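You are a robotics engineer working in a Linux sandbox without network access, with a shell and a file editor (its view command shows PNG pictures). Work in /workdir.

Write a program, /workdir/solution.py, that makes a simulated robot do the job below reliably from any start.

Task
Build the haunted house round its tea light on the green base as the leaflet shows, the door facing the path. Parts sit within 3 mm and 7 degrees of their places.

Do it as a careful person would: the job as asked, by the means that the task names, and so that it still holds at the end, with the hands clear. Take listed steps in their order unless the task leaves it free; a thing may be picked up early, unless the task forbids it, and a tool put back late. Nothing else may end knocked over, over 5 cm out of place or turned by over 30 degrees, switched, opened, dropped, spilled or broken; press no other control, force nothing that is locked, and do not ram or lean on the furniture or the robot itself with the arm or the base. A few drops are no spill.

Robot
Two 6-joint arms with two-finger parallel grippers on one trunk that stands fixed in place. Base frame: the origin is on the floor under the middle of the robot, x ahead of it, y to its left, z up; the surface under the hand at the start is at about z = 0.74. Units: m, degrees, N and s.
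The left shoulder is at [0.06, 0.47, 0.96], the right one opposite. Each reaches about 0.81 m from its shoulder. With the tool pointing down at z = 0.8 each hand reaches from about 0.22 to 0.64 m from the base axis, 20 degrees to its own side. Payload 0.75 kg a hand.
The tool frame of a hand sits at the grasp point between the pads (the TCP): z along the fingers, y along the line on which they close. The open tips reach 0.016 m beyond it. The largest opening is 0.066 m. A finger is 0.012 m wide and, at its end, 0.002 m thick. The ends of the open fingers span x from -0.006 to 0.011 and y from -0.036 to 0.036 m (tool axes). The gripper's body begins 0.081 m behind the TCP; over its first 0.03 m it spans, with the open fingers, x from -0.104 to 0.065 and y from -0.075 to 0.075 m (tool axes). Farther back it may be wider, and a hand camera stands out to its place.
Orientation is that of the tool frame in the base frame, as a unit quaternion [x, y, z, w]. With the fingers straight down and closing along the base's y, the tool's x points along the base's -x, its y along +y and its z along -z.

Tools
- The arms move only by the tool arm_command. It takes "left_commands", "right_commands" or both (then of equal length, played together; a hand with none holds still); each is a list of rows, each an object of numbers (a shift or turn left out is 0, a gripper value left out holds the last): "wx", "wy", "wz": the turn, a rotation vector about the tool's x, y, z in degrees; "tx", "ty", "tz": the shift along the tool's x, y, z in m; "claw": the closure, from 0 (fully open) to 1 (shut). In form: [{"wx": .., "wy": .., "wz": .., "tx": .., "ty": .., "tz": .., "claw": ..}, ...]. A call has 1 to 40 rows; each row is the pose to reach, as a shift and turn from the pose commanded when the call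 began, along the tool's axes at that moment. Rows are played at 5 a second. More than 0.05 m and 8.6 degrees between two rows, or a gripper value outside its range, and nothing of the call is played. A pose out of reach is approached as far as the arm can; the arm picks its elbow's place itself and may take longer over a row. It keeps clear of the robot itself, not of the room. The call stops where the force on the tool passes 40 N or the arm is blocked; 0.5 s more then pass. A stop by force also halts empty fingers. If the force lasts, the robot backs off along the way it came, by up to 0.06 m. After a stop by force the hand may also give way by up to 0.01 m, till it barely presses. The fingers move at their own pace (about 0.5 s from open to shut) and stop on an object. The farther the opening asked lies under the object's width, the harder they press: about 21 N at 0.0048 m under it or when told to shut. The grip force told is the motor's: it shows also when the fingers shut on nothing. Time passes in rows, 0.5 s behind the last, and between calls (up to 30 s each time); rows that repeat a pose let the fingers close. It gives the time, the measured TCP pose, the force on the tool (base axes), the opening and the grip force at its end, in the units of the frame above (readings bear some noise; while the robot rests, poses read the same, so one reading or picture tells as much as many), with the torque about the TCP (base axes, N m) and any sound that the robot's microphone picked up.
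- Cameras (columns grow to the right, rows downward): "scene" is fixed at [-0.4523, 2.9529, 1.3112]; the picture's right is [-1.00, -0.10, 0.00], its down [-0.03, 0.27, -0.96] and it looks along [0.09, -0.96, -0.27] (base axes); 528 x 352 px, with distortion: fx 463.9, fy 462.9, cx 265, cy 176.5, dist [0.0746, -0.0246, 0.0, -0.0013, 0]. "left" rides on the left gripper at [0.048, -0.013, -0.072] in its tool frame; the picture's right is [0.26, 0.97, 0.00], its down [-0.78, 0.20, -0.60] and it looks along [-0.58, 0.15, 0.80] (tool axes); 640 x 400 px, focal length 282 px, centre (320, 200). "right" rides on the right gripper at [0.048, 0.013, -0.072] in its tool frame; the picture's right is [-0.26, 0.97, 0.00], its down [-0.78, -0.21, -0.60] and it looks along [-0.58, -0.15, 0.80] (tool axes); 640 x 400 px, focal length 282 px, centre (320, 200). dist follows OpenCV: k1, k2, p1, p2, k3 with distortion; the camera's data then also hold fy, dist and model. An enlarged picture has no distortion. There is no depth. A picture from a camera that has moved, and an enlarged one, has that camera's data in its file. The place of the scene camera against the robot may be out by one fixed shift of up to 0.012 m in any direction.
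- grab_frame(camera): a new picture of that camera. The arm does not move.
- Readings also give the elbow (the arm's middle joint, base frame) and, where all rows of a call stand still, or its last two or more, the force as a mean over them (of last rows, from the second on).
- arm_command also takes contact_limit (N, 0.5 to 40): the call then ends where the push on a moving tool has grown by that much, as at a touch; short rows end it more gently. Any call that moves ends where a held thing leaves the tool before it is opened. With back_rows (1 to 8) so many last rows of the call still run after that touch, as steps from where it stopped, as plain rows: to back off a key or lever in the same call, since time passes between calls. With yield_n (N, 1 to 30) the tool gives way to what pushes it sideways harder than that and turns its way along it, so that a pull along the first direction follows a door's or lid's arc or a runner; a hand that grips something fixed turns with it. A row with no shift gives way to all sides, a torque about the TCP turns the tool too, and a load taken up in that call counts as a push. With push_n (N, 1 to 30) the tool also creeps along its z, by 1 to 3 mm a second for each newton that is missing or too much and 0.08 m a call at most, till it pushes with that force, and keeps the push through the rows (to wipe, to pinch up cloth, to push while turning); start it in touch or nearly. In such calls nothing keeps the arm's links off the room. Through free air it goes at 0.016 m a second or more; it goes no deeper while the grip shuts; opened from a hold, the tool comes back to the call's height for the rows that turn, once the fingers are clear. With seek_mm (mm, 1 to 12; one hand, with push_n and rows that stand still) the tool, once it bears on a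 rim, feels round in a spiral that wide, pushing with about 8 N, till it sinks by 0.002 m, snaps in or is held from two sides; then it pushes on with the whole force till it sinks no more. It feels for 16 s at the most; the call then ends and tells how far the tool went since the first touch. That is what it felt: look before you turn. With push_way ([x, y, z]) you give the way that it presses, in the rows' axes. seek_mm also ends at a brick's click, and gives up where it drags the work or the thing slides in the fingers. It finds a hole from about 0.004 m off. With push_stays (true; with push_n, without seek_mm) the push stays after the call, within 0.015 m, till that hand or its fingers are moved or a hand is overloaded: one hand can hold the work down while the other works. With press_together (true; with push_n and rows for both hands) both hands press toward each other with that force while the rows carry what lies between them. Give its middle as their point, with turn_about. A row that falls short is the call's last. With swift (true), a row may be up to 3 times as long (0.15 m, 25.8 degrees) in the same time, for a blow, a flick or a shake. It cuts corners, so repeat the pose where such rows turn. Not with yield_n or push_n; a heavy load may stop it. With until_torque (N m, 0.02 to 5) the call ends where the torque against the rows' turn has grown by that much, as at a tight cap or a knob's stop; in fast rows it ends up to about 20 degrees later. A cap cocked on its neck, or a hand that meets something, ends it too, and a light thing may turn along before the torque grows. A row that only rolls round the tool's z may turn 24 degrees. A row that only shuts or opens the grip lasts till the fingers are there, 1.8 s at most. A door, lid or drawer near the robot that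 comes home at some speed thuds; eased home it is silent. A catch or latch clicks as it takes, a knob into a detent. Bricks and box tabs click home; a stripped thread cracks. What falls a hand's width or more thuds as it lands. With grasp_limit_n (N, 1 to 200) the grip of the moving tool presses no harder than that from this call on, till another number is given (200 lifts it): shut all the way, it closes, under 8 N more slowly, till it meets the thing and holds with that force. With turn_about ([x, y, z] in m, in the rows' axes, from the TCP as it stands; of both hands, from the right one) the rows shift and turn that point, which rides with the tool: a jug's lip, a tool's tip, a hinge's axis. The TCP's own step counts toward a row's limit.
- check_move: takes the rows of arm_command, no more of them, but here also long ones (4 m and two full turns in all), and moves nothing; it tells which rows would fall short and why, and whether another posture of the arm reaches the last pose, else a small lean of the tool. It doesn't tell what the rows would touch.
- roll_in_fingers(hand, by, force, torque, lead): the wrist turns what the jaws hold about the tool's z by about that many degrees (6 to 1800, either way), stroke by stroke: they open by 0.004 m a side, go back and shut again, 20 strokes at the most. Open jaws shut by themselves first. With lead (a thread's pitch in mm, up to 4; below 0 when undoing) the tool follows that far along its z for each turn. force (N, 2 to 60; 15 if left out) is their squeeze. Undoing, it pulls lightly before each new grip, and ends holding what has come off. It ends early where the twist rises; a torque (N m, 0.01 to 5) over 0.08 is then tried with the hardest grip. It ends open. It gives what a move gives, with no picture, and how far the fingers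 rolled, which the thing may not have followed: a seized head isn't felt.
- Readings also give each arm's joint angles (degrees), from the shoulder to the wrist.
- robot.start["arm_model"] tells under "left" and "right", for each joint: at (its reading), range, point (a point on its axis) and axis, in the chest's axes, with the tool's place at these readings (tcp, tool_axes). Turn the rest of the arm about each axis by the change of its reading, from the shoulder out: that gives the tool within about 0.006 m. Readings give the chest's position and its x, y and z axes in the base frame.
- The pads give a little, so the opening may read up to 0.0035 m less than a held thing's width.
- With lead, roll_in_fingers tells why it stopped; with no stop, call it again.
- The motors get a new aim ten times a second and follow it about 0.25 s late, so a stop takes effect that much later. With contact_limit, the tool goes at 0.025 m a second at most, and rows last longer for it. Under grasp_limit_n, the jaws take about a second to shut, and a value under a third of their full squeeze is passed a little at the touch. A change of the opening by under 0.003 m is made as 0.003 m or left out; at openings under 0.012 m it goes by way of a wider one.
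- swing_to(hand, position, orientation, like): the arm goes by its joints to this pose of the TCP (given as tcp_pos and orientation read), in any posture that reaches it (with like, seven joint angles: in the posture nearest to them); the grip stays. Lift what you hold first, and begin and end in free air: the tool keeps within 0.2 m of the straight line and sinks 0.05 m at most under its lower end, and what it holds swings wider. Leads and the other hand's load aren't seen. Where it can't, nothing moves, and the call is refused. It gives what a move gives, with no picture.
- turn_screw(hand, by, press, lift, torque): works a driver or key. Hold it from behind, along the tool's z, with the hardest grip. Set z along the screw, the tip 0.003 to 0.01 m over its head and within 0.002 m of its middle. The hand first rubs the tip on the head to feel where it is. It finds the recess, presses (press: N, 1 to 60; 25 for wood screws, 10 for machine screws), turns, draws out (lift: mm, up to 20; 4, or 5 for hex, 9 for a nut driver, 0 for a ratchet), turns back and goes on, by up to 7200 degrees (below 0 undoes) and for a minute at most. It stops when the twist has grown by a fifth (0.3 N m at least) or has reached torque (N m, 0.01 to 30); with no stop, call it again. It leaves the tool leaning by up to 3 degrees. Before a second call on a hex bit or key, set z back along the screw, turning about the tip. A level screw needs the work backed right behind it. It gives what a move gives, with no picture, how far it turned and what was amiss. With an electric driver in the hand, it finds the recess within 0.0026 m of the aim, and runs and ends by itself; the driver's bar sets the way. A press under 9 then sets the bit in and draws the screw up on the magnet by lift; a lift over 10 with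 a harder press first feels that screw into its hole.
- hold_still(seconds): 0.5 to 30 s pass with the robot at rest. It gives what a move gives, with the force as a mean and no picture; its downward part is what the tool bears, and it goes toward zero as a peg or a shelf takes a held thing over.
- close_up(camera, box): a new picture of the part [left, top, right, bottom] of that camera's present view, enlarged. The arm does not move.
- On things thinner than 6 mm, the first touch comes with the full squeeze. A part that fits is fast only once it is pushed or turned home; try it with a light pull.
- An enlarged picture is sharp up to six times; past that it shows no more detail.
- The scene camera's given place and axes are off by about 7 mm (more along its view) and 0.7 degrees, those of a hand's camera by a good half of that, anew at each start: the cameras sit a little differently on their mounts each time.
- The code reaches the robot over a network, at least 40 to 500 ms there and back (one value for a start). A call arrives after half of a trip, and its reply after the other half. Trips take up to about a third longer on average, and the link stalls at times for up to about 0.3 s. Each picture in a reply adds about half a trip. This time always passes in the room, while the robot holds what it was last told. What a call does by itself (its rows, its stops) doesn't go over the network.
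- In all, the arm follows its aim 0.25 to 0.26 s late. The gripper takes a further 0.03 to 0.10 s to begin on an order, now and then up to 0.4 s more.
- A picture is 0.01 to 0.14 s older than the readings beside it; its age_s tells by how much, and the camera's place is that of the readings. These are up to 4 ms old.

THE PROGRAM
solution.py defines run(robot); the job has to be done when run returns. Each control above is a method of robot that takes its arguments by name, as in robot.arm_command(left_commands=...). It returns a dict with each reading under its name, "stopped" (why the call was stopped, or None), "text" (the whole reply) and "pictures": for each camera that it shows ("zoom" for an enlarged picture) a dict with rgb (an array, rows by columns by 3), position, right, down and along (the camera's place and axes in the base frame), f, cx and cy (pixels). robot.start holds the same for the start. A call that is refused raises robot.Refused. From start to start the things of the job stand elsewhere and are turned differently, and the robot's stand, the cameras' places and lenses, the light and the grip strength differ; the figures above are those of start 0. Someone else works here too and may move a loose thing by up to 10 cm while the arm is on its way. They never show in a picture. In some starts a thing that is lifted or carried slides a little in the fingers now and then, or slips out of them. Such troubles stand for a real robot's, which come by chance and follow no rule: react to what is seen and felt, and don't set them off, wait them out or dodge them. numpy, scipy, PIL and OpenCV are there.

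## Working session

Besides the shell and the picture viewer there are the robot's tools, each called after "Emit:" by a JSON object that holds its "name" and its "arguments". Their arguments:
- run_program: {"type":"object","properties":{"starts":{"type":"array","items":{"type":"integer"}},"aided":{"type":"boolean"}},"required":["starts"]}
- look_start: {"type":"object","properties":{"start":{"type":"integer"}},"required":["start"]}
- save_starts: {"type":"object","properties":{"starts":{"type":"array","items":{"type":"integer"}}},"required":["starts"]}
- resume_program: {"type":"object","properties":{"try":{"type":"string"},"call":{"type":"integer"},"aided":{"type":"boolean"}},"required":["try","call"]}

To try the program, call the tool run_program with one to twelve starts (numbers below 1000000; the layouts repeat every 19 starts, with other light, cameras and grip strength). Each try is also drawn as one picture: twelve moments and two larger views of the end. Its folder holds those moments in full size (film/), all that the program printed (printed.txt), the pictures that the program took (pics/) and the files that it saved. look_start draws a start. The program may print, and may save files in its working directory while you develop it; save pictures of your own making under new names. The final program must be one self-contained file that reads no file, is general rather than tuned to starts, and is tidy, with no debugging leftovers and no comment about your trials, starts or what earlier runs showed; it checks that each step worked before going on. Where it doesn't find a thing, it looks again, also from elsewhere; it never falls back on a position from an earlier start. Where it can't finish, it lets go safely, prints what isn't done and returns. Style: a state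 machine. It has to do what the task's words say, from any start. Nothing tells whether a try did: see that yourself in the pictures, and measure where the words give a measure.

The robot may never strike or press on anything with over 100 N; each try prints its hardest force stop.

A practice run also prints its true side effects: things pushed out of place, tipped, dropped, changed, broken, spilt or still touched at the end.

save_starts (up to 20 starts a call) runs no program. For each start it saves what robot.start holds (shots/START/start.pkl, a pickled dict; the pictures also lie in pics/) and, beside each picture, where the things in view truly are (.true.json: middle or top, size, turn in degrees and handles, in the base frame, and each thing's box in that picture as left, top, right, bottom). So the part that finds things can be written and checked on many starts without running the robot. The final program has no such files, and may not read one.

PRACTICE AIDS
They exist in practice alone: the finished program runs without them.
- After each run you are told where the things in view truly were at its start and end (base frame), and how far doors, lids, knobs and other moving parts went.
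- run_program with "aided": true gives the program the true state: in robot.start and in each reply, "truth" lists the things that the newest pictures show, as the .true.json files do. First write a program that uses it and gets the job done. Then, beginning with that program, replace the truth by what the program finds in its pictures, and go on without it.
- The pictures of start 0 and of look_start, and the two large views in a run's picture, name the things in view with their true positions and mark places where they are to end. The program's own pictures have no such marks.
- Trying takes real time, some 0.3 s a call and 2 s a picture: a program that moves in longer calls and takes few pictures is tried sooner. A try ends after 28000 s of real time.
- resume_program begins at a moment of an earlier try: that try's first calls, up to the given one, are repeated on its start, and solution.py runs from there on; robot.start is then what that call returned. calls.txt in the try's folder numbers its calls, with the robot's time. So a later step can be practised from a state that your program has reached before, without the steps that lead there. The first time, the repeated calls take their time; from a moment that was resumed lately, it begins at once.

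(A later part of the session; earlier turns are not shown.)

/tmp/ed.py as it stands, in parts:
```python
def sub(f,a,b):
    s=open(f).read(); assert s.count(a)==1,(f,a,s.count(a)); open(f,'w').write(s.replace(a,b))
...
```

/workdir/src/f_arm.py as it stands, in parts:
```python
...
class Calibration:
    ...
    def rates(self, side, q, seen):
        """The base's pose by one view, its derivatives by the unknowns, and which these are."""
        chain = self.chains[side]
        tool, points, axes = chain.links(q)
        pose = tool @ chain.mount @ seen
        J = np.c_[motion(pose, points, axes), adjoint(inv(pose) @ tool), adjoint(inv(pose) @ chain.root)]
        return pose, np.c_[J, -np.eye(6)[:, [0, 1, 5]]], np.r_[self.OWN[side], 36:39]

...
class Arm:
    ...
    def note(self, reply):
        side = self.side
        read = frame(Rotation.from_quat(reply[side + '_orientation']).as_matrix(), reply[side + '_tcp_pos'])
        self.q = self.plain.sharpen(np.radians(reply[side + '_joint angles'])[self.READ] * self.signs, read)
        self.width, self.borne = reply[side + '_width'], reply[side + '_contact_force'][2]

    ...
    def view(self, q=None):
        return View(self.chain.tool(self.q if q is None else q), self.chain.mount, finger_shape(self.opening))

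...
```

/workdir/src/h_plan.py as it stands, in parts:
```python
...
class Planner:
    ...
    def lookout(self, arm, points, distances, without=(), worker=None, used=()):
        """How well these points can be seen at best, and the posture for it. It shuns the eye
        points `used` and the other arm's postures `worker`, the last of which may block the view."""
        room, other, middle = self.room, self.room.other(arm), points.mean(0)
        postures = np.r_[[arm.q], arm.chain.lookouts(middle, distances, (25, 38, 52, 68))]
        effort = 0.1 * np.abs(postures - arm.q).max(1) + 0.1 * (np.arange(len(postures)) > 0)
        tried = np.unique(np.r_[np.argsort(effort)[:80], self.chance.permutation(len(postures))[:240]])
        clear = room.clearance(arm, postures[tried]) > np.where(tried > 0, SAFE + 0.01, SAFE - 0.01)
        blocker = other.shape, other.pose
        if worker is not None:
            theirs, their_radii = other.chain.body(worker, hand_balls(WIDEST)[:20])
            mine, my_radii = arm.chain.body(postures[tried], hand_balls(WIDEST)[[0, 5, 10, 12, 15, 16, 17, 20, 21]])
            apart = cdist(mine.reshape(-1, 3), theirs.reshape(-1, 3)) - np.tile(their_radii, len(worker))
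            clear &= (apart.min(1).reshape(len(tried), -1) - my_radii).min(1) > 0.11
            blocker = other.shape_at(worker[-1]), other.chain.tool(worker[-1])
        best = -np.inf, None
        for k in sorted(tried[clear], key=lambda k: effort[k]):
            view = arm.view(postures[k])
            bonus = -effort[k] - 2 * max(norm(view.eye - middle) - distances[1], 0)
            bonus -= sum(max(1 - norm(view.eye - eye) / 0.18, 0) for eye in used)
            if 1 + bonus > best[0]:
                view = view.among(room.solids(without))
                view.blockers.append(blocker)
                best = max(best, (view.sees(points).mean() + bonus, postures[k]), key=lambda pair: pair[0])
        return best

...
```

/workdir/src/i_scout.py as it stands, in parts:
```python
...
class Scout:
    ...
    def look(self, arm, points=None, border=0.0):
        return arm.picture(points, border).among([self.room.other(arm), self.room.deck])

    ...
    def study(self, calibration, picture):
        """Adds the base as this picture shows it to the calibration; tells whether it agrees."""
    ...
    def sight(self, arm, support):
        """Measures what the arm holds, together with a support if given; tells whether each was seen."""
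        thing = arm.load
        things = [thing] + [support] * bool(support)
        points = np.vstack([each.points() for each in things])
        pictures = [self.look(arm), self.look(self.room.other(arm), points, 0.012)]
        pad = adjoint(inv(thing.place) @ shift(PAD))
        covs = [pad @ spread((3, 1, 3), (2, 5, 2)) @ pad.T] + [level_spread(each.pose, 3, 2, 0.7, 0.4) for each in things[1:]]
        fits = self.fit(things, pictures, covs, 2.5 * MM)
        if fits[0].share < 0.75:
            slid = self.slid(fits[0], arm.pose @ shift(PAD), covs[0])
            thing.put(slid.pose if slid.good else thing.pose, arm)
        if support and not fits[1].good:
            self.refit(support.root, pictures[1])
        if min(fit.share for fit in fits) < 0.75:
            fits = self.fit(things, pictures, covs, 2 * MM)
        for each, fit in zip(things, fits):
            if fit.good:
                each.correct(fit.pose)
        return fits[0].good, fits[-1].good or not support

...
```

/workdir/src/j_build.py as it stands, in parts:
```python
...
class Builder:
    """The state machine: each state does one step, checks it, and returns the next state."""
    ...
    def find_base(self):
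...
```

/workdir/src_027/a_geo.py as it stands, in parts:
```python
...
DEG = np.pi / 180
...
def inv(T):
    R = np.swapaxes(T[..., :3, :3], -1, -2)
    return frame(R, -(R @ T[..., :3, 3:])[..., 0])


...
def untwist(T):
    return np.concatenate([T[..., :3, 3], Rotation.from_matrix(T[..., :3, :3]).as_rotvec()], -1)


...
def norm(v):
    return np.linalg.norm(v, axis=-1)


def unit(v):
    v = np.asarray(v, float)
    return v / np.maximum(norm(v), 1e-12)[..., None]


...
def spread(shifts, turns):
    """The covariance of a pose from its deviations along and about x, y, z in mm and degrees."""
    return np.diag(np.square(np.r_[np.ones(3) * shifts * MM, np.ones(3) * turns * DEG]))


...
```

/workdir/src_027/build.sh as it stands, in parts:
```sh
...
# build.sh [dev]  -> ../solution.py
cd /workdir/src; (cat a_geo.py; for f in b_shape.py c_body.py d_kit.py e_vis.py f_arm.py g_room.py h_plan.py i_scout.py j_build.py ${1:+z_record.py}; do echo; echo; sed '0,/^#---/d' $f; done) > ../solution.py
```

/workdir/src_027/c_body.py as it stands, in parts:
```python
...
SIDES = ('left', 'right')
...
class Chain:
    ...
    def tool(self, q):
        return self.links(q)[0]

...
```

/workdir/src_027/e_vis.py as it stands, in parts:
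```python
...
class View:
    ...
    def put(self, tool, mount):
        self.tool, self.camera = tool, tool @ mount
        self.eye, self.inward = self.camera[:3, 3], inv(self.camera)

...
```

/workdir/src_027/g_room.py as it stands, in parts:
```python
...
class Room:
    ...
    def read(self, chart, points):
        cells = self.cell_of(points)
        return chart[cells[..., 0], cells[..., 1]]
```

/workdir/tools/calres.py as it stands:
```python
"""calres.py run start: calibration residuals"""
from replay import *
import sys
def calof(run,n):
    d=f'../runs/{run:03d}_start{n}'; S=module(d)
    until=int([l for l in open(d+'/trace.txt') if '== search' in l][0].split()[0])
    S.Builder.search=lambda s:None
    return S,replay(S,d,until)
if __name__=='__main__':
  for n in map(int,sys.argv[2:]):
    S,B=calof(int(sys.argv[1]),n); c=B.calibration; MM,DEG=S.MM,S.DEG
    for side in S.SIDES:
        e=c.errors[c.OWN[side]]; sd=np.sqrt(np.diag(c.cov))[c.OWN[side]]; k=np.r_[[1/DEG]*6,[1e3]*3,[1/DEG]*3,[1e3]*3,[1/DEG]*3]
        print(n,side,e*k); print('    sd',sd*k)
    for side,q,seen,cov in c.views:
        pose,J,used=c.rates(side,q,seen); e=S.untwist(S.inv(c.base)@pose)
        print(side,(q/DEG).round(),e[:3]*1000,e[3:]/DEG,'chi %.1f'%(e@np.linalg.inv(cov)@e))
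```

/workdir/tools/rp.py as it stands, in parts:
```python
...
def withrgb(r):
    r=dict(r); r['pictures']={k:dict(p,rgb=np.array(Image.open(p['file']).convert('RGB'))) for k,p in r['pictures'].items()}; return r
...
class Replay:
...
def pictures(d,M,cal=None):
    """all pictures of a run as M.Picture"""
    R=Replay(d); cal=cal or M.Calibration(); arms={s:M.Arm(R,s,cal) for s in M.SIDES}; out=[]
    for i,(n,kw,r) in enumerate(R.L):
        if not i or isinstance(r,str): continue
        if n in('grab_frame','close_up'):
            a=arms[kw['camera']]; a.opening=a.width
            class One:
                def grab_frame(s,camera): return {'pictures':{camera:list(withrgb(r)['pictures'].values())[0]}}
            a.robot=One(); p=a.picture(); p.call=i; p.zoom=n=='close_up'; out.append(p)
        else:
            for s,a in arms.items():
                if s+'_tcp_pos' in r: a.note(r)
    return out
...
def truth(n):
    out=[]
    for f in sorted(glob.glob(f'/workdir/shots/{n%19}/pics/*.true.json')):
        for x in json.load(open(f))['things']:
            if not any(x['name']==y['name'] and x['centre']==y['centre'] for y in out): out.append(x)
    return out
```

```bash
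cd /workdir/tools; export OMP_NUM_THREADS=1; cat pic.py dump.py ds.py; cat ../src/e_vis.py; python pic.py 27 103:547,548 100:640,641
```

```text
"""pic.py run start:call,call ... -> pics/a.png"""
from rp import *
ims=[]
for a in sys.argv[2:]:
    n,calls=a.split(':'); L=load(f'../runs/{int(sys.argv[1]):03d}_start{n}')
    for c in map(int,calls.split(',')):
        while not L[c][2]['pictures'] or L[c][0] not in ('grab_frame','close_up'): c-=1
        p=list(withrgb(L[c][2])['pictures'].values())[0]; im=np.ascontiguousarray(p['rgb'][::-1,::-1]); cv2.putText(im,f'{n} {c}',(4,16),0,0.55,(0,255,0),2); ims.append(im)
sheet(ims,3,sc=0.8)
"""dump.py run start until: all pictures of a run with the room's state at the time -> data/run_start.pkl"""
from replay import *
import sys
run,n=int(sys.argv[1]),int(sys.argv[2]); until=int(sys.argv[3]) if len(sys.argv)>3 else 10**9
d=f'../runs/{run:03d}_start{n}'; S=module(d); out=[]; plain=S.Scout.look; match=S.Scout.match; M=[]
def look(s,arm,*a,**k):
    p=plain(s,arm,*a,**k); r=s.room; o=r.other(arm); i=len(S._REC.log)-1
    out.append(dict(call=i,side=arm.side,q=p.q,rgb=p.rgb,f=p.f,centre=p.centre,white=p.white,opening=arm.opening,errors=arm.calibration.errors,
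      oq=o.q,oopening=o.opening,things=[(t.kind.name,t.lost,None if t.place is None else t.place,r.things.index(t.parent) if t.parent in r.things else getattr(t.parent,'side',None)) for t in r.things]))
    return p
def mt(s,p,t,at,rests,w,*a):
    f=match(s,p,t,at,rests,w,*a)
    if w==.02: M.append((len(S._REC.log)-1,t.kind.name,at,f.pose,f.share))
    return f
S.Scout.look=look; S.Scout.match=mt
replay(S,d,until); os.makedirs('data',exist_ok=True); pickle.dump((out,M),open(f'data/{run}_{n}.pkl','wb'))
"""rebuild pictures and rooms from dump.py's data with the current source"""
from rp import *
import j_build as M
from j_build import *
def data(run,n): return pickle.load(open(f'/workdir/tools/data/{run}_{n}.pkl','rb'))
def scene(e,errors=None):
    class R: start=pickle.load(open('/workdir/shots/0/start.pkl','rb')); Refused=KeyError
    b=Builder(R); room=b.room; b.calibration.adopt(e['errors'] if errors is None else errors,None,None); arms={a.side:a for a in room.arms}
    a=arms[e['side']]; o=room.other(a); a.q,a.opening,o.q,o.opening=e['q'],e['opening'],e['oq'],e['oopening']
    for t,(name,lost,place,parent) in zip(room.things,e['things']):
        t.lost,t.place,t.parent=lost,place,(None if parent is None else arms[parent] if isinstance(parent,str) else room.things[parent])
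        t.seat=next((s for s in room.slots+sum(room.steps,[]) if s.support is t.parent and s.kind is t.kind and norm((s.spot-t.place)[:3,3])<0.004),None)
    p=Picture(dict(rgb=e['rgb'],f=e['f'],cx=e['centre'][0]+.5,cy=e['centre'][1]+.5),a.side,a.q,a.pose,a.chain.mount,finger_shape(a.opening),e['white']); p.call=e['call']
    return b,p.among([o,room.deck])
from d_kit import *
#---
# ---------------------------------------------------------------- pictures

# Hue (degrees), saturation and brightness of each colour, taking the table for white.
COLOURS = {'green': ((75, 130), (0.33, 1), (0.15, 9)), 'purple': ((240, 305), (0.24, 1), (0.1, 9)),
           'red': ((-15, 10), (0.33, 1), (0.2, 9)), 'brown': ((8, 35), (0.28, 1), (0.1, 0.7)),
           'orange': ((12, 60), (0.3, 1), (0.4, 9)), 'dark': ((-40, 320), (0, 0.5), (0, 0.45)),
           'grey': ((-40, 320), (0, 0.2), (0.3, 0.8)), 'cream': ((-40, 320), (0, 0.3), (1.1, 9)),
           'table': ((-40, 320), (0, 0.17), (0.62, 1.25))}
WORKTOP = np.array([[0.2, -0.56], [0.78, 0.56]])


class View:
    """What a hand camera sees from one pose of its tool."""

    def __init__(self, tool, mount, fingers):
        self.f, self.centre, self.size = FOCAL, np.array([319.5, 199.5]), np.array([640, 400])
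        self.fingers, self.blockers = fingers, []
        self.put(tool, mount)

    def put(self, tool, mount):
        self.tool, self.camera = tool, tool @ mount
        self.eye, self.inward = self.camera[:3, 3], inv(self.camera)

    def among(self, bodies):
        """The same view with these bodies in the way, too."""
        view = copy.copy(self)
        view.blockers = self.blockers + [(body.shape, body.pose) for body in bodies]
        return view

    def project(self, points):
        P = apply(self.inward, points)
        return P[..., :2] / np.maximum(P[..., 2:], 1e-3) * self.f + self.centre

    def onto(self, uv, height=TABLE):
        """Where the rays through these pixels come down to a height, or else end far off."""
        xy = (np.asarray(uv, float) - self.centre) / self.f
        rays = xy @ self.camera[:3, :2].T + self.camera[:3, 2]
        return self.eye + rays / np.maximum(rays[..., 2:] / (height - self.eye[2]), 0.5)

    def scale(self, point):
        """Pixels to the metre at this point."""
        return self.f / np.maximum(apply(self.inward, point)[..., 2], 0.02)

    def sees(self, points):
        uv = self.project(points)
        seen = ((uv >= 3) & (uv <= self.size - 4)).all(-1) & (apply(self.inward, points)[:, 2] > 0.02)
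        for shape, pose in [(self.fingers, self.tool)] + self.blockers:
            if seen.any():
                back = inv(pose)
                margin = MM if shape is self.fingers else 0.2 * MM
                seen[seen] = ~shape.hides(apply(back, self.eye), apply(back, points[seen]), margin)
        return seen

    def edge_points(self, shape, pose, spacing=6.0):
        """Points on the shape's visible edges (own frame), their normals in the picture,
        and whether they lie on its outline, where the normal points outward."""
        eye = apply(inv(pose), self.eye)
        a, b, n1, n2 = shape.edges.transpose(1, 0, 2)
        sight = unit(eye - (a + b) / 2)
        f1, f2 = (n1 * sight).sum(1), (n2 * sight).sum(1)
        outline = (f1 > 0) != (f2 > 0)
        shown = outline | (shape.marked & (np.minimum(f1, f2) > 0.1))
        run = self.project(apply(pose, b)) - self.project(apply(pose, a))
        due = np.where(shown & (norm(run) > 0.7), np.minimum(norm(run), 1500) / spacing, 0)
        count = np.diff(np.r_[0, np.cumsum(due)].round()).astype(int)
        k = np.repeat(np.arange(len(a)), count)
        s = (np.arange(len(k)) - np.repeat(np.cumsum(count) - count, count) + 0.5) / count[k]
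        points = a[k] + s[:, None] * (b - a)[k]
        seen = self.sees(apply(pose, points))
        seen[seen] = ~shape.hides(eye, points[seen], -0.3 * MM)
        k, points = k[seen], points[seen]
        normals = unit(run)[k][:, ::-1] * [1, -1]
        outward = self.project(apply(pose, points + 1e-4 * (n1 + n2)[k])) - self.project(apply(pose, points))
        normals[(outward * normals).sum(1) < 0] *= -1
        return points, normals, outline[k]

    def rates(self, pose, points, normals):
        """How fast these edge points move along their normals as the pose is twisted."""
        seen = self.inward @ pose
        P = apply(seen, points)
        grad = np.c_[normals, -(P[:, :2] * normals).sum(1) / P[:, 2]] * (self.f / P[:, 2:]) @ seen[:3, :3]
        return np.c_[grad, np.cross(points, grad)]

    def jitter(self, pose):
        """The covariance that the doubt about the camera's own pose lends to a pose seen by it."""
        lever = adjoint(inv(pose) @ self.camera)
        return lever @ spread(0.2, 0.05) @ lever.T


class Picture(View):
    def __init__(self, data, side, q, tool, mount, fingers, white):
        super().__init__(tool, mount, fingers)
        self.side, self.q = side, q
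        self.rgb = np.ascontiguousarray(np.asarray(data['rgb'])[..., :3])
        self.f, self.centre = float(data['f']), np.array([data['cx'], data['cy']], float) - 0.5
        self.size = np.array(self.rgb.shape[1::-1])
        self.smooth = cv2.GaussianBlur(self.rgb.astype(np.float32), (0, 0), 0.8)
        self.white = self.table_colour(white)
        self.hsv = cv2.cvtColor(cv2.GaussianBlur(self.smooth, (0, 0), 0.8) / self.white, cv2.COLOR_RGB2HSV)
        self.hsv[self.hsv[..., 0] > 320, 0] -= 360
        self.hsv[..., 2] /= self.shade()

    def pixels(self, step):
        return np.stack(np.meshgrid(*[np.arange(step // 2, n, step) for n in self.size]), -1)

    def colour_at(self, uv):
        return cv2.remap(self.smooth, uv.astype(np.float32), None, cv2.INTER_LINEAR, borderMode=cv2.BORDER_REPLICATE)

    def table_colour(self, earlier):
        uv = self.pixels(8)
        at = self.onto(uv)[..., :2]
        colours = self.colour_at(uv)[((at > WORKTOP[0]) & (at < WORKTOP[1])).all(-1)]
        ratios = colours / earlier
        pale = colours[(ratios.min(1) > 0.7 * ratios.max(1)) & (ratios.max(1) > 0.55)]
        return np.median(pale[pale.sum(1) >= np.median(pale.sum(1))], 0) if len(pale) > 200 else earlier

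    def shade(self):
        """How bright the table is round each pixel."""
        bright = self.hsv[4::8, 4::8, 2]
        pale = np.float32((self.hsv[4::8, 4::8, 1] < 0.17) & (bright > 0.55))
        weight, total = (cv2.GaussianBlur(image, (0, 0), self.f / 80) + 0.02 for image in (pale, pale * bright))
        return cv2.resize(total / weight, tuple(self.size))

    def mask(self, colours):
        return np.any([cv2.inRange(self.hsv, *np.array(COLOURS[name], float).T) for name in colours], 0)

    def shows(self, colours, uv):
        """Which of these pixels have one of the colours."""
        u, v = np.clip(uv.round().astype(int), 0, self.size - 1).T
        return self.mask(colours)[v, u]

    def hints(self, shape, colours, places):
        """The few among these places on the table where such a thing may stand, the likeliest first."""
        uv = self.pixels(4)
        free = self.sees(self.onto(uv).reshape(-1, 3)).reshape(uv.shape[:2]).astype(np.uint8)
        free = cv2.resize(cv2.erode(free, np.ones((3, 3))), tuple(self.size), interpolation=cv2.INTER_NEAREST)
        sums = np.dstack([cv2.integral(free), cv2.integral(free * self.mask(colours))])
        middles = places + UP * shape.middle[2]
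        at, half = self.project(middles), 0.6 * shape.radius * self.scale(middles)[:, None]

        def box(half):
            (a, b), (c, d) = np.clip([at - half, at + half], 0, self.size).round().astype(int).transpose(0, 2, 1)
            return sums[d, c] - sums[d, a] - sums[b, c] + sums[b, a]

        inner, ring = box(half), box(1.9 * half) - box(1.2 * half)
        score = inner[:, 1] / (inner[:, 0] + 1) - 1.5 * ring[:, 1] / (ring[:, 0] + 1)
        score[inner[:, 0] < 2.4 * half[:, 0] ** 2] = 0
        found = []
        while score.max() > 0.1 and len(found) < 3:
            found.append(places[score.argmax()])
            score[norm(places - found[-1]) < shape.radius] = 0
        return found

    def steps(self, uv, normals, reach):
        """The strongest steps of colour across each point: offsets (px) and strengths."""
        t = np.arange(-reach - 2, reach + 3.0)
        line = uv[:, None] + t[:, None] * normals[:, None]
        colour = sum(self.colour_at(line + k * normals[:, None, ::-1] * [1, -1]) for k in (-1.5, 0, 1.5)) / 3
        g = norm(colour[:, 2:] - colour[:, :-2]) / 2
        left, mid, right = g[:, :-2], g[:, 1:-1], g[:, 2:]
        peak = np.where((mid > left) & (mid >= right) & (mid > 1.5), mid, 0)
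        offset = t[2:-2] + 0.5 * (left - right) / np.minimum(left - 2 * mid + right, -1e-6)
        best = np.argsort(-peak, 1)[:, :4]
        return np.take_along_axis(offset, best, 1), np.take_along_axis(peak, best, 1)


class Trace:
    """A shape's edge points in one picture, each with the steps of colour near it."""

    def __init__(self, picture, shape, pose, reach):
        self.picture = picture
        self.spacing = np.clip(shape.radius * picture.scale(apply(pose, shape.middle)) / 12, 2, 6)
        self.points, self.normals, _ = picture.edge_points(shape, pose, self.spacing)
        if len(self.points):
            self.uv = picture.project(apply(pose, self.points))
            self.offsets, strengths = picture.steps(self.uv, self.normals, reach)
            self.trust = strengths / (strengths + 5) * np.sqrt(strengths / np.maximum(strengths[:, :1], 1e-6))

    def misfit(self, pose, scale):
        """How far each point lies from its likeliest step (px), and how much that counts."""
        moved = ((self.picture.project(apply(pose, self.points)) - self.uv) * self.normals).sum(1)
        errors = moved[:, None] - self.offsets
        weights = self.trust * np.clip(1 - (errors / scale) ** 2, 0, 1) ** 2
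        return errors[np.arange(len(errors)), weights.argmax(1)], weights.max(1)


class Fit:
    """A shape's pose in some pictures; it is expected near a pose that is good to `cov`."""

    def __init__(self, pictures, shape, pose, cov, expected=None):
        self.pictures, self.shape, self.pose, self.cov = pictures, shape, pose, cov
        self.expected, self.prior = pose if expected is None else expected, np.linalg.inv(cov)
        self.count = self.met = 0               # edge points looked for, and found

    @property
    def share(self):
        return self.met / (self.count + 4)

    @property
    def good(self):
        return self.share > 0.62 and self.count > 30

    @property
    def worth(self):
        return (self.met / (self.count + 4) - 0.55) * np.sqrt(self.count)

    def tint(self, colours):
        """How much of the shape's rim has these colours in the first picture."""
        picture = self.pictures[0]
        points, normals, outline = picture.edge_points(self.shape, self.pose, 3)
        inside = picture.project(apply(self.pose, points)) - 2.5 * normals
        return picture.shows(colours, inside[outline]).sum() / (outline.sum() + 1)


def fit_edges(fits, doubt):
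    """Moves the shapes, which may be off by `doubt`, till their edges lie on those of the
    pictures. All cameras but the first may give a little."""
    cameras = [picture.camera for picture in fits[0].pictures]
    drifts = np.zeros((len(cameras), 6))
    prior = block_diag(*[fit.prior for fit in fits], *[np.linalg.inv(spread(1, 0.15) * (1 if k else 1e-6))
                                                       for k in range(len(cameras))])
    first = int(np.clip(doubt * fits[0].pictures[0].scale(fits[0].pose[:3, 3]), 4, 24))

    def seen(i, k):
        return cameras[k] @ twist(drifts[k]) @ inv(cameras[k]) @ fits[i].pose

    for reach in sorted({first, (first + 4) // 2, (first + 12) // 4, 4, 3}, reverse=True):
        traces = [(i, k, Trace(picture, fit.shape, seen(i, k), reach))
                  for i, fit in enumerate(fits) for k, picture in enumerate(fit.pictures)]
        for scale in np.array([1.3, 1.0, 0.75, 0.55, 0.5]) * reach:
            H = prior.copy()
            g = prior @ np.r_[[untwist(inv(fit.expected) @ fit.pose) for fit in fits], drifts].ravel()
            tally = np.zeros((len(fits), 2), int)
            for i, k, trace in traces:
                if len(trace.points):
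                    pose = seen(i, k)
                    e, w = trace.misfit(pose, scale)
                    J = trace.picture.rates(pose, trace.points, trace.normals)
                    J = np.c_[J, J @ adjoint(inv(pose) @ cameras[k])]
                    weighted = J.T * w * trace.spacing / 1.5 / scale ** 2
                    used = np.r_[6 * i + np.arange(6), 6 * (len(fits) + k) + np.arange(6)]
                    H[np.ix_(used, used)] += weighted @ J
                    g[used] += weighted @ e
                    tally[i] += len(e), ((w > 0.08) & (np.abs(e) < 1.2)).sum()
            cov = np.linalg.inv(H)
            steps = -(cov @ g).reshape(-1, 6)
            drifts += steps[len(fits):]
            for i, fit in enumerate(fits):
                fit.pose, fit.cov = fit.pose @ twist(steps[i]), cov[6 * i:6 * i + 6, 6 * i:6 * i + 6]
                fit.count, fit.met = tally[i]
    return fits


def search(picture, shape, colours, poses, window, fineness=32):
    """Slides the shape on the level by up to `window` from each of these poses, which lie
    together, to where it suits the picture best. Returns the scores and the poses."""
    scores, poses = np.full(len(poses), -1.0), np.array(poses)
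    middle = apply(poses[0], shape.middle)
    scale = picture.scale(middle)
    cell = max(1.0, shape.radius * scale / fineness)
    n = int(np.ceil(window * scale / cell))
    half = int(1.6 * shape.radius * scale / cell) + 5
    corner = picture.project(middle) - (half + n) * cell
    if not np.all(np.abs(corner) < 3000):
        return scores, poses
    warp = np.c_[np.eye(2), -corner] / cell
    size = (2 * (half + n) + 1,) * 2
    small, tint = (cv2.warpAffine(cv2.GaussianBlur(image, (0, 0), 0.45 * cell), warp, size,
                                  borderMode=cv2.BORDER_REPLICATE)
                   for image in (picture.smooth, picture.mask(colours).astype(np.float32)))
    gy, gx = np.gradient(small, axis=(0, 1))
    across = np.array([norm(gx * np.cos(a) + gy * np.sin(a)) for a in np.arange(8) * np.pi / 8], np.float32)
    most = across.max(0) + 1e-6
    answers = [cv2.blur(cv2.dilate(a, np.ones((3, 3))), (3, 3)) for a in (across / most) ** 8 * most ** 2 / (most ** 2 + 25)]
    windows = sliding_window_view(np.array(answers + [tint]), (2 * n + 1,) * 2, (1, 2))

    def mean(layer, at):
        u, v = np.clip(at.round().astype(int) - n, 0, 2 * half).T
        return windows[layer, v, u].sum(0) / (len(at) + 6)

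    for k, pose in enumerate(poses):
        points, normals, outline = picture.edge_points(shape, pose, min(fineness / 12, 2.5) * cell)
        at = (picture.project(apply(pose, points)) - corner) / cell
        way = np.round(np.arctan2(normals[:, 1], normals[:, 0]) * 8 / np.pi).astype(int) % 8
        score = mean(way, at) + 0.4 * mean(8, (at - 1.5 * normals)[outline]) - 0.2 * mean(8, (at + 2 * normals)[outline])
        v, u = np.unravel_index(score.argmax(), score.shape)
        here = apply(pose, shape.middle)
        scores[k] = score.max()
        pose[:3, 3] += picture.onto(picture.project(here) + (np.array([u, v]) - n) * cell, here[2]) - here
    return scores, poses


def find(picture, shape, colours, poses, window, doubts):
    """The best fit that a search from these poses leads to; `doubts` as for level_spread."""
    scores, poses = search(picture, shape, colours, poses, window)
    return max((fit_edges([Fit([picture], shape, pose, level_spread(pose, *doubts))], shape.radius / 10)[0]
                for pose in poses[np.argsort(-scores)[:4]]), key=lambda fit: fit.worth)


def search_both(pictures, shape, colours, poses, window, fineness):
    """The poses, each put where the searches in two pictures agree, the best first."""
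    scores, found = zip(*[search(picture, shape, colours, poses, window, fineness) for picture in pictures])
    middles = apply(np.array(found), shape.middle[None])[..., 0, :]
    rays = unit(middles - [[picture.eye] for picture in pictures])
    across = np.eye(3) * 1.001 - rays[..., None] * rays[..., None, :]
    meeting = np.linalg.solve(across.sum(0), (across @ middles[..., None]).sum(0))[..., 0]
    apart = norm(np.cross(rays, meeting - middles)).sum(0) / shape.radius
    return (shift(meeting - middles[0]) @ found[0])[np.argsort(apart - np.sum(scores, 0))]


def tumble(pictures, shape, colours, near):
    """Fits, in two pictures, of a shape that lies near this pose at whatever slant."""
    chance, middle, fits = np.random.default_rng(0), shift(shape.middle), []

    def turned(pose, quaternions):
        return np.r_[[pose], pose @ middle @ frame(Rotation.from_quat(quaternions).as_matrix()) @ inv(middle)]

    def jostled(pose, turn, count):
        return turned(pose, np.c_[chance.normal(0, turn * DEG / 2, (count, 3)), np.ones(count)])

    for poses, tries in ((jostled(near, 15, 80), 3), (turned(near, chance.normal(size=(700, 4))), 8)):
        for pose in search_both(pictures, shape, colours, poses, 0.03, 12)[:tries]:
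            for fineness, turn in ((16, 10), (24, 5), (32, 2.5)):
                pose = search_both(pictures, shape, colours, jostled(pose, turn, 24), shape.radius / 4, fineness)[0]
            fits += fit_edges([Fit(pictures, shape, pose, spread(5, 8))], shape.radius / 10)
    flipped = turned(max(fits, key=lambda fit: fit.worth).pose, np.eye(4)[:3])[1:]
    return fits + [fit_edges([Fit(pictures, shape, pose, spread(5, 8))], shape.radius / 10)[0] for pose in flipped]
```

View /workdir/pics/a.png

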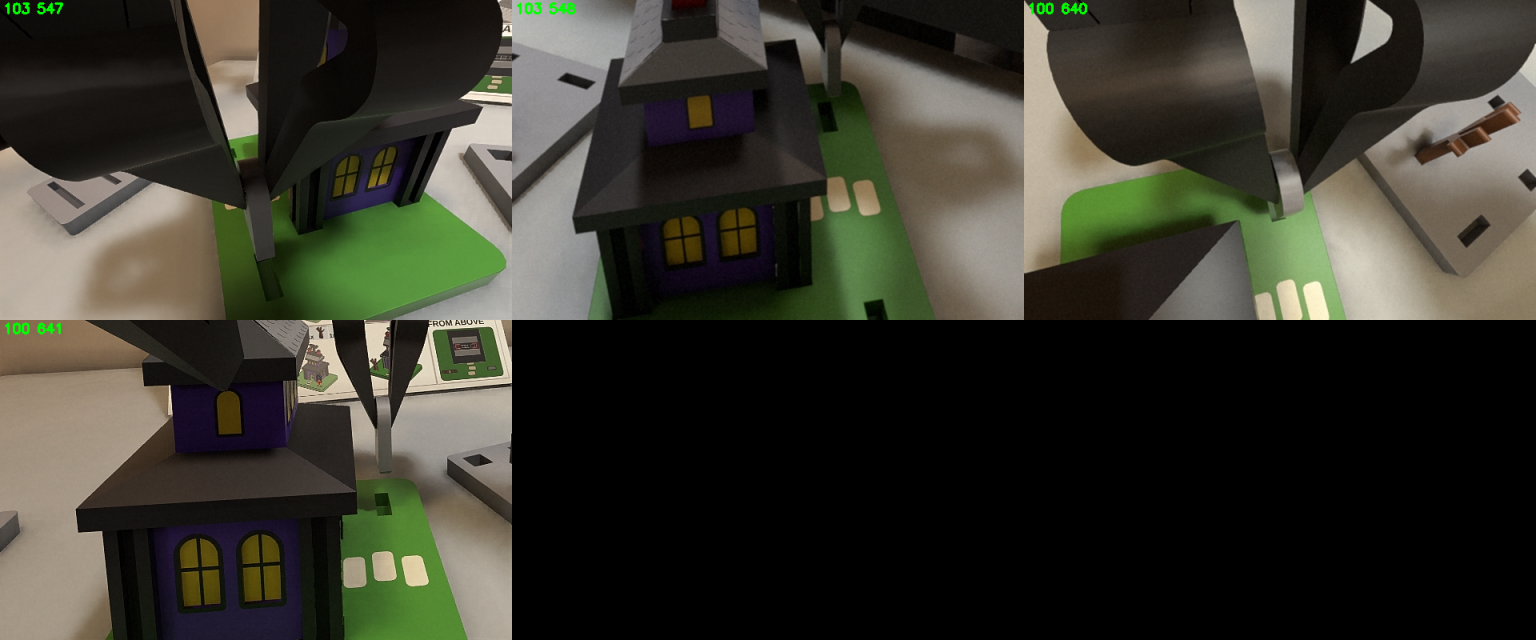

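```bash
cd /workdir/src; export OMP_NUM_THREADS=1; python - <<'E'
exec(open('/tmp/ed.py').read())
sub('h_plan.py',"""            bonus -= sum(max(1 - norm(view.eye - eye) / 0.18, 0) for eye in used)
""","""            bonus -= sum(max(1 - norm(view.eye - eye) / 0.18, 0) for eye in used)
            if worker is not None:
                bonus -= 0.7 * max(0.5 - abs(unit(view.eye - middle) @ blocker[1][:3, 1]), 0)
""")
sub('h_plan.py','''        """How well these points can be seen at best, and the posture for it. It shuns the eye
        points `used` and the other arm's postures `worker`, the last of which may block the view."""''','''        """How well these points can be seen at best, and the posture for it. It shuns the eye
        points `used` and the other arm's postures `worker`, the last of which may block the view
        and is best not seen edge-on, as by that hand's own camera."""''')
sub('i_scout.py',"spread((3, 1, 3), (2, 5, 2))","spread((2, 0.7, 2), (0.8, 3, 0.8))")
E
cat > ../tools/t40.py <<'E'
from rp import *
import j_build as M
from j_build import *
for n in map(int,sys.argv[1:]):
    d=f'../runs/027_start{n}'; until=int([l for l in open(d+'/trace.txt') if '== search' in l][0].split()[0])
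    R=Replay(d); b=Builder(R); arms={a.side:a for a in b.room.arms}; P=[]
    for i,(name,kw,r) in enumerate(R.L[:until+1]):
        if not i: continue
        if name in('grab_frame','close_up'):
            a=arms[kw['camera']]; a.opening=a.width
            class One:
                def grab_frame(s,camera): return {'pictures':{camera:list(withrgb(r)['pictures'].values())[0]}}
            a.robot=One(); q=a.q; p=b.scout.look(a); P.append(p); print(i,a.side,'dq',((p.q-q)/DEG).round(2))
        else:
            for s,a in arms.items():
                if s+'_tcp_pos' in r: a.note(r)
    b.pictures=P[:10]; b.find_base(); c=b.calibration
    for p in P:
        ch=c.chains[p.side]; p.put(ch.tool(p.q),ch.mount); print(b.scout.study(c,p),end=' ')
    print()
    for side in SIDES: print(n,side,c.errors[c.OWN[side]]*np.r_[[1/DEG]*6,[1e3]*3,[1/DEG]*3,[1e3]*3,[1/DEG]*3])
    for side,q,seen,cov in c.views:
        pose,J,used=c.rates(side,q,seen); e=untwist(inv(c.base)@pose); print(side[0],'%.1f'%(e@np.linalg.inv(cov)@e),end=' ')
    print()
E
cd ../tools; python t40.py 104 | tail -28; python calres.py 27 104 | cut -c1-170 | tail -22
```

```text
4 left dq [0. 0. 0. 0. 0. 0.]
6 left dq [-0.01  0.   -0.   -0.01 -0.    0.  ]
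8 left dq [-0.01 -0.02 -0.01 -0.    0.01  0.  ]
10 left dq [0.   0.01 0.01 0.01 0.   0.01]
12 left dq [-0.   -0.01  0.02 -0.01  0.02 -0.01]
14 right dq [0. 0. 0. 0. 0. 0.]
16 right dq [-0.01 -0.    0.   -0.01 -0.    0.  ]
18 right dq [ 0.   -0.01 -0.01  0.    0.01 -0.  ]
20 right dq [ 0.    0.01  0.    0.01 -0.01  0.  ]
22 right dq [-0.01  0.    0.01 -0.    0.    0.01]
24 left dq [-0.01 -0.01  0.01  0.    0.01  0.01]
26 left dq [ 0.01 -0.01  0.   -0.    0.01 -0.01]
28 left dq [ 0.01 -0.   -0.01  0.01  0.   -0.  ]
30 left dq [-0.01 -0.02 -0.   -0.01  0.01 -0.  ]
32 left dq [-0.01 -0.    0.01 -0.    0.01 -0.  ]
35 right dq [ 0.    0.   -0.    0.01  0.    0.  ]
38 right dq [ 0.01  0.   -0.01 -0.01 -0.   -0.  ]
40 right dq [-0.03  0.01  0.   -0.01 -0.01  0.01]
42 right dq [ 0.01 -0.02 -0.01 -0.01 -0.   -0.  ]
44 right dq [-0.01 -0.01  0.01  0.    0.01  0.  ]
True False True True True True False False True True True True True True True True True True True True 
104 left [ 0.05 -0.01  0.15  1.08  0.34  2.37  1.37  1.88 -4.02  0.28 -0.05  0.03  0.23 -0.55  0.18 -0.01  0.01  0.02]
104 right [ 0.06  0.24 -0.48  0.61 -0.8  -2.97 -3.88 -2.82 -2.57 -0.03 -0.07 -0.04 -0.23  0.45 -0.58  0.11 -0.02  0.03]
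l 0.8 l 0.8 l 1.2 l 0.6 r 1.1 r 3.4 r 1.8 l 0.6 l 0.7 l 0.4 l 1.0 l 3.4 r 0.5 r 1.8 r 0.9 r 4.3 r 0.9 
104 left [ 0.1   0.    0.12  1.08  0.36  2.36  1.31  1.76 -3.75  0.29 -0.03  0.03  0.65 -0.79  0.43 -0.01  0.02  0.04]
    sd [0.37 0.07 0.07 0.02 0.04 0.4  0.23 0.2  0.4  0.03 0.04 0.4  2.84 2.14 0.49 0.04 0.05 0.34]
104 right [ 0.22  0.56 -0.49  0.52 -0.91 -3.09 -5.57 -3.17 -4.5   0.15 -0.38 -0.04 -0.55  0.52 -0.44  0.26  0.25  0.1 ]
    sd [0.37 0.09 0.06 0.03 0.04 0.4  0.25 0.2  0.39 0.05 0.04 0.4  2.84 2.14 0.56 0.06 0.06 0.34]
left [-68.   5.  76.   9.  91. -34.] [-0.27  0.18  0.84] [0.23 0.27 0.03] chi 0.7
left [ -8.   0.  88. -21.  83.  85.] [0.27 0.78 0.59] [ 0.12 -0.09  0.1 ] chi 0.5
left [ -9. -19. 105.  10.  94.  97.] [0.43 0.34 0.74] [ 0.05  0.06 -0.08] chi 1.1
left [-31. -42. 117.   5.  92.  -7.] [ 0.06 -0.19  0.21] [ 0.03 -0.08 -0.  ] chi 0.5
right [68.  5. 77. -9. 90. 34.] [ 0.71 -0.32 -0.67] [-0.46 -0.23  0.06] chi 8.7
right [  9. -19. 105. -10.  94. -97.] [ 1.89 -1.64  2.28] [-0.28  0.05  0.07] chi 7.1
left [-97. -44. 135.  40.  74.  49.] [ 0.2   0.09 -0.24] [-0.02 -0.03  0.02] chi 0.5
left [ -2.  -4. 132. -53.  76.  36.] [-0.13  0.13  0.13] [ 0.02 -0.    0.03] chi 0.6
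left [ -76.   32.   74.   16.   80. -100.] [-0.03 -0.02 -0.01] [-0.    0.04 -0.02] chi 0.4
left [  12.  -11.  129.  -57.   73. -128.] [0.14 0.18 0.33] [ 0.01 -0.01  0.  ] chi 1.0
left [   2.   19.   91.  -52.   87. -128.] [-0.39 -0.42 -0.76] [-0.06  0.01 -0.01] chi 4.6
right [ 24.  32.  79.  55.  72. 138.] [-0.41  0.74 -1.09] [ 0.2   0.06 -0.03] chi 12.0
right [ 86. -12. 141. -79.  38. -10.] [-0.06 -0.42  0.43] [ 0.01 -0.06 -0.14] chi 8.8
right [ 17.  -1. 116.  53.  80. -21.] [ 0.08  0.63 -0.3 ] [ 0.07 -0.05 -0.06] chi 3.8
right [ 83.  50.  45. -32.  94. -33.] [-0.12 -0.44  0.15] [-0.22  0.16 -0.06] chi 7.3
right [ 80.  29.  55. -10.  82. 113.] [0.19 0.29 0.28] [-0.01 -0.09  0.12] chi 5.2
```

```bash
cd /workdir/tools; export OMP_NUM_THREADS=1; (python dry.py 16 0 1 2 3 4 5 6 7 8 > /tmp/d1.txt 2>&1 &) ; timeout 560 python dry.py 9 10 11 12 13 14 15 17 18 > /tmp/d2.txt 2>&1; sleep 15; cat /tmp/d1.txt /tmp/d2.txt | sed 's/[a-z ]\{3,4\}:[0-9]*\/[0-9]*\/[0-9.]*s//g' | cut -c1-220
```

```text
Not done: chimney, bat, tree, gravestone.
16 calls 106 noway 0 rot 3714 mingap 23 seen [0.8 1.  0.7 1.  0.9 0.8 0.8 0.9 0.9 0.8 0.8 0.8] 49s             site [400. 140.]
The house is built.
0 calls 134 noway 0 rot 5422 mingap 22 seen [0.6 0.9 0.7 0.7 0.7 0.8 0.8 0.8 0.8 0.8 0.9 0.8 0.7 0.8 0.5 0.7 0.6] 30s                 site [340. -20.]
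The house is built.
1 calls 138 noway 3 rot 6648 mingap 34 seen [0.7 0.8 1.  0.9 0.8 0.9 0.8 0.9 0.9 0.9 0.8 0.6 0.8 0.6 0.7 0.5] 32s          uppe:NO 70/110/0.7s      site [360.  40.]
The house is built.
2 calls 130 noway 0 rot 4864 mingap 34 seen [0.8 0.9 0.8 0.8 0.8 0.8 0.8 0.9 0.8 0.9 0.8 0.6 0.7 0.6 0.4 0.5] 30s                site [340.  40.]
The house is built.
3 calls 134 noway 1 rot 4482 mingap 37 seen [0.8 0.9 0.9 0.9 0.8 0.8 0.8 0.8 0.8 0.9 0.8 0.7 0.8 0.6 0.5 0.7] 34s                site [340.  80.]
The house is built.
4 calls 148 noway 1 rot 5252 mingap 45 seen [0.7 0.8 0.9 0.9 1.  0.9 0.8 0.9 0.8 0.9 0.9 0.8 0.8 0.5 0.6 0.7 0.5] 52s                 site [380. 100.]
The house is built.
5 calls 138 noway 1 rot 5197 mingap 25 seen [0.8 0.8 0.6 0.7 0.7 0.8 0.8 0.9 0.8 0.9 0.8 0.8 0.7 0.6 0.7 0.5] 31s                site [340. -40.]
The house is built.
6 calls 131 noway 0 rot 5498 mingap 11 seen [0.7 1.  0.9 1.  0.6 0.8 0.8 0.8 0.9 0.9 0.8 0.7 0.8 0.6 0.9 0.4] 35s                site [380.   0.]
The house is built.
7 calls 129 noway 0 rot 5031 mingap 10 seen [0.8 0.8 0.9 0.9 0.9 0.8 0.9 0.8 0.9 0.9 0.8 0.8 0.8 0.6 0.8 0.5] 40s                site [340. 140.]
The house is built.
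9 calls 142 noway 1 rot 6175 mingap 14 seen [0.6 0.8 1.  0.9 0.9 0.6 0.8 0.8 0.9 0.8 0.9 0.8 0.6 0.7 0.6 0.5 0.7] 39s                 site [340.   0.]
The house is built.
10 calls 123 noway 1 rot 5768 mingap 36 seen [0.8 1.  0.9 0.9 1.  0.9 0.8 0.8 0.9 0.8 0.8 0.6 0.6 0.6 0.8 0.6] 34s                site [360.  80.]
The house is built.
11 calls 142 noway 2 rot 6153 mingap -20 seen [0.8 0.8 0.8 0.9 0.9 0.9 0.8 0.9 0.8 0.9 0.8 0.6 0.8 0.6 0.7 0.2 0.8 0.4] 49s                  site [377.  40.]
The house is built.
12 calls 137 noway 0 rot 5184 mingap 7 seen [0.7 0.9 0.8 0.7 0.8 0.8 0.8 0.8 0.8 0.9 0.8 0.8 0.6 0.5 0.6 0.7] 33s                site [340. -20.]
The house is built.
13 calls 136 noway 2 rot 4991 mingap 46 seen [0.8 0.9 1.  1.  1.  0.8 0.9 0.7 0.9 0.9 0.8 0.6 0.6 0.6 0.7 0.5] 39s                site [340. 140.]
The house is built.
14 calls 161 noway 3 rot 6635 mingap 36 seen [0.8 0.8 0.7 0.8 0.8 0.9 0.9 0.8 0.8 0.8 0.9 0.8 0.9 0.8 0.8 0.6 0.6 0.5 0.6] 46s                   site [380.  60.]
The house is built.
15 calls 137 noway 2 rot 5771 mingap 22 seen [0.8 0.8 0.8 0.9 0.8 0.8 0.8 0.9 0.9 0.8 0.8 0.6 0.8 0.6 0.5 0.6] 40s      wind:NO 77/110/0.2s          site [360.  60.]
The house is built.
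17 calls 136 noway 0 rot 5189 mingap 53 seen [0.8 0.8 0.8 0.9 0.9 0.8 0.9 0.8 0.8 0.8 0.8 0.8 0.8 0.8 0.6 0.5 0.6] 39s                 site [320.  -0.]
The house is built.
18 calls 137 noway 0 rot 5094 mingap 24 seen [0.6 0.8 0.8 0.7 0.7 0.8 0.8 0.9 0.9 0.9 0.8 0.7 0.8 0.6 0.5 0.7] 33s                site [340.   0.]
```

```bash
cd /workdir/tools; export OMP_NUM_THREADS=1; cat sim.py; V=1 python dry.py 16 | cut -c1-200; sed -n 255,278p ../src/h_plan.py; python - <<'E'
from rp import *
for t in truth(16): print(t['name'],np.array(t['centre'])*1000,t.get('turn'),t.get('size'))
E
```

```text
"""offline rooms from the truth"""
from rp import *
import h_plan as M,time
from h_plan import *
K={'graveyard base':BASE,'battery tea light':LIGHT,'upper storey':STOREY,'slate roof':ROOF,'chimney':CHIMNEY}
def room_of(n):
    class R: start=pickle.load(open(f'/workdir/shots/{n}/start.pkl','rb'))
    cal=Calibration(); arms=[Arm(R,s,cal) for s in SIDES]; room=Room(arms); T=truth(n)
    for a in arms: a.q=overviews(a)[0]
    P=lambda t:frame(rz(t['yaw']*DEG),t['centre'][:2]+[TABLE])
    for t in T:
        if t['name'] in K:
            next(x for x in room.every(K[t['name']]) if x.lost).put(P(t))
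    posts=[t for t in T if 'corner post' in t['name']]; p=P(posts[0]); p[:2,3]=np.mean([t['centre'][:2] for t in posts],0); room.every(POST_RACK)[0].put(p@spot(0,-58))
    walls=[t for t in T if t['name']=='window wall']; d=[t for t in T if t['name']=='door wall']
    room.every(WALL_RACK)[0].put(P(d[0])@spot(0,48) if d else P(min(walls,key=lambda t:t['centre'][0]))@spot(0,16))
    if n==4:
        c=room.every(CHIMNEY); c[0].put(shift([.399,-.2195,TABLE])@frame(rz(100*DEG))@CHIMNEY.rests[1]); c[1].put(frame(rz(.3),[.626,.058,TABLE]))
    C=np.vstack([apply(t.pose,t.shape.corners) for t in room.solids()]); C=C[(C[:,1]>-.16)&(C[:,1]<.28)]
    room.leaflet.put(frame(rz(-np.pi/2),[max(C[:,0].max()+.035,.57),.06,TABLE]))
    X=room.cells; room.bare[:]=((X[:,0]>.2)&(X[:,1]>-.42)&(X[:,1]<.45)).reshape(room.bare.shape); room.chart([])
    for t in room.things:
        if t.lost:
            f=room.leeway(room.solids()).ravel(); t.put(shift(X[np.argmax(np.minimum(f,.05)-.1*norm(X-[.4,-.2 if t.kind is CHIMNEY else .3,TABLE]))]))
    return room
def draw(room,text,extra=[]):
    k=330; im=np.full((int(.62*k),int(1.1*k),3),255,np.uint8); px=lambda p:np.c_[(0.6-p[:,1])*k,(0.8-p[:,0])*k].astype(np.int32)
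    col={BASE:(60,160,60),WALL:(140,40,200),DOOR:(255,120,0),STOREY:(140,40,200),ROOF:(70,70,90),CHIMNEY:(230,0,0),POST_RACK:(170,170,170),WALL_RACK:(170,170,170),LIGHT:(255,200,0),LEAFLET:(220,220,200)}
    for t in room.solids(): cv2.fillConvexPoly(im,cv2.convexHull(px(apply(t.pose,t.shape.corners))),col.get(t.kind,(0,0,0)))
    cv2.polylines(im,[px(apply(room.base.pose,np.array([[0,0,0],[0,-.07,0]])))],False,(255,255,255),2)
    for t in extra: cv2.polylines(im,[cv2.convexHull(px(apply(t.pose,t.shape.corners)))],True,(0,0,255))
    cv2.putText(im,text,(4,16),0,0.5,(0,0,0)); im[-1]=0; im[:,-1]=0; return im
def do(m): m.thing.settle(m.seat)
def tilt(T): return lean_of(T@frame(DOWN))/DEG
if __name__=='__main__':
  ims=[]
  for n in map(int,sys.argv[2:]):
    room=room_of(n); pl=Planner(room); t0=time.time(); old=[]; line=''
    for m in pl.arrangement():
        old.append(Thing(m.thing.kind,m.thing.pose)); do(m); line+=f' {m.thing.kind.name} {m.arm.side[0]} {m.cost:.2f} t{tilt(m.grip):.0f} w{m.width*1000:.0f}'
    ims.append(draw(room,str(n),old)); line+=f' ({time.time()-t0:.0f}s)'; k=0
    while room.steps_left() and k<22:
        k+=1; seats=room.steps_left()[0]; m=pl.next_move(seats)
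        if not m: m=pl.detour(seats); line+=' DETOUR'
        if not m: line+=' FAIL '+seats[0].kind.name; room.spare(seats[0].kind)[0].settle(seats[0]); continue
        line+=f' {m.thing.kind.name[:2]}{m.arm.side[0].upper()}{tilt(m.grip):.0f}'+(f'[{m.cost:.1f}]' if m.cost>.4 else '')+('t' if m.opening-m.width<.006 else ''); do(m)
    print(n,line,f'{time.time()-t0:.0f}s',flush=True)
  sheet(ims,5,out=f'/workdir/pics/{sys.argv[1]}.png')
 22s base left 0.00 w55 tilt 0>0 [472. 153. 740.] l0 -> [400. 140. 740.] l0
 22s tea light left 0.24 w37 tilt 0>0 [379. 493. 740.] l0 -> [413.89 125.61 754.  ] l0
 24s post left 0.09 w16 tilt 30>30 [481.21  -1.99 744.  ] l0 -> [414.78 176.52 744.  ] l0
 26s post left 0.18 w16 tilt 40>40 [486.57 -45.66 744.  ] l0 -> [464.8  124.72 744.  ] l0
 26s post right 0.18 w16 tilt 40>40 [ 497.29 -133.01  744.  ] l0 -> [362.99 126.5  744.  ] l0
 29s post right 0.09 w16 tilt 30>30 [491.93 -89.34 744.  ] l0 -> [413.    74.71 744.  ] l0
 31s window wall left 0.00 w5 tilt 0>0 [356.84 332.46 744.  ] l0 -> [439.79 150.62 754.  ] l0
 31s window wall left 0.00 w5 tilt 0>0 [388.77 334.7  744.  ] l0 -> [438.9   99.72 754.  ] l0
 33s window wall left 0.01 w5 tilt 10>10 [324.92 330.23 744.  ] l0 -> [388.   100.61 754.  ] l0
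 34s door wall left 0.05 w5 tilt 20>20 [293. 328. 744.] l0 -> [388.89 151.51 754.  ] l0
 36s upper storey left 0.01 w44 tilt 10>10 [630. 402. 740.] l0 -> [413.89 125.61 814.  ] l0
 38s roof left 0.00 w20 tilt 0>0 [473. 330. 740.] l0 -> [413.89 125.61 864.  ] l0
 40s chimney right 0.69 w15 tilt 60>60 [ 375. -217.  740.] l0 -> [432.6  143.67 890.  ] l0
Not done: chimney, bat, tree, gravestone.
16 calls 106 noway 0 rot 3714 mingap 23 seen [0.8 1.  0.7 1.  0.9 0.8 0.8 0.9 0.9 0.8 0.8 0.8] 44s tea :36/48/0.2s post:38/44/0.1s post:32/44/0.3s post:36/44/0.2s post:37/44/0.2s wind:97/110/0.2s wind
        prospects, offerings = self.prospects(thing, seats), [self.offerings(arm, thing) for arm in self.room.arms]
        for _, slack, grips, costs in (self.picks(thing, slack) for slack in (self.LOOSE, self.TIGHT)):
            for a, k, g in zip(*np.unravel_index(np.argsort(costs, None)[:(costs < np.inf).sum()], costs.shape)):
                move = Move(costs[a, k, g], self.room.arms[a], thing, None, kind.turns[k], grips[k, g], kind.widths[g], slack)
                if len(tried) < 12 and move.cost + 1.5 * EXCHANGE < best.cost and not any(move.like(other) for other in tried):
                    tried.append(move)
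                    move.cost += self.exchange(move.arm, thing, move.grip, move.width, prospects, offerings[a]).cost
                    best = min(best, move)
        return best

    def handing_over(self, arm, seats):
        """The best move by which the other arm takes over what this one holds, for one of these seats."""
        thing = arm.load
        return self.exchange(arm, thing, inv(thing.place), arm.opening, self.prospects(thing, seats), self.offerings(arm, thing))

    # ---- the building site

    def building_costs(self, sites):
        """About how hard it would be to finish the house with the base at each of these sites."""
        room, total = self.room, np.zeros(len(sites))
        house, frames = [room.base], {BASE: np.eye(4)}
        for step in room.steps:
            taken, built = [thing for thing in room.things if thing.kind in frames], list(house)
            for seat in step:
graveyard base [472. 153. 749.] None [0.19, 0.15, 0.018]
battery tea light [379. 493. 758.] None [0.037, 0.037, 0.036]
window wall [389. 335. 776.] None [0.063, 0.005, 0.064]
window wall [357. 333. 776.] None [0.063, 0.005, 0.064]
window wall [325. 331. 776.] None [0.063, 0.005, 0.064]
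door wall [293. 328. 776.] None [0.063, 0.005, 0.064]
grooved corner post [481.  -2. 782.] None [0.016, 0.016, 0.076]
grooved corner post [486. -46. 782.] None [0.016, 0.016, 0.076]
grooved corner post [492. -89. 782.] None [0.016, 0.016, 0.076]
grooved corner post [ 498. -133.  782.] None [0.016, 0.016, 0.076]
upper storey [630. 402. 768.] None [0.1, 0.1, 0.056]
slate roof [473. 330. 758.] None [0.078, 0.056, 0.036]
chimney [ 375. -217.  756.] None [0.015, 0.015, 0.032]
chimney [607.   0. 756.] None [0.015, 0.015, 0.032]
roof bat [ 437. -114.  775.] None [0.052, 0.008, 0.062]
gravestone [367. -28. 766.] None [0.026, 0.008, 0.044]
```

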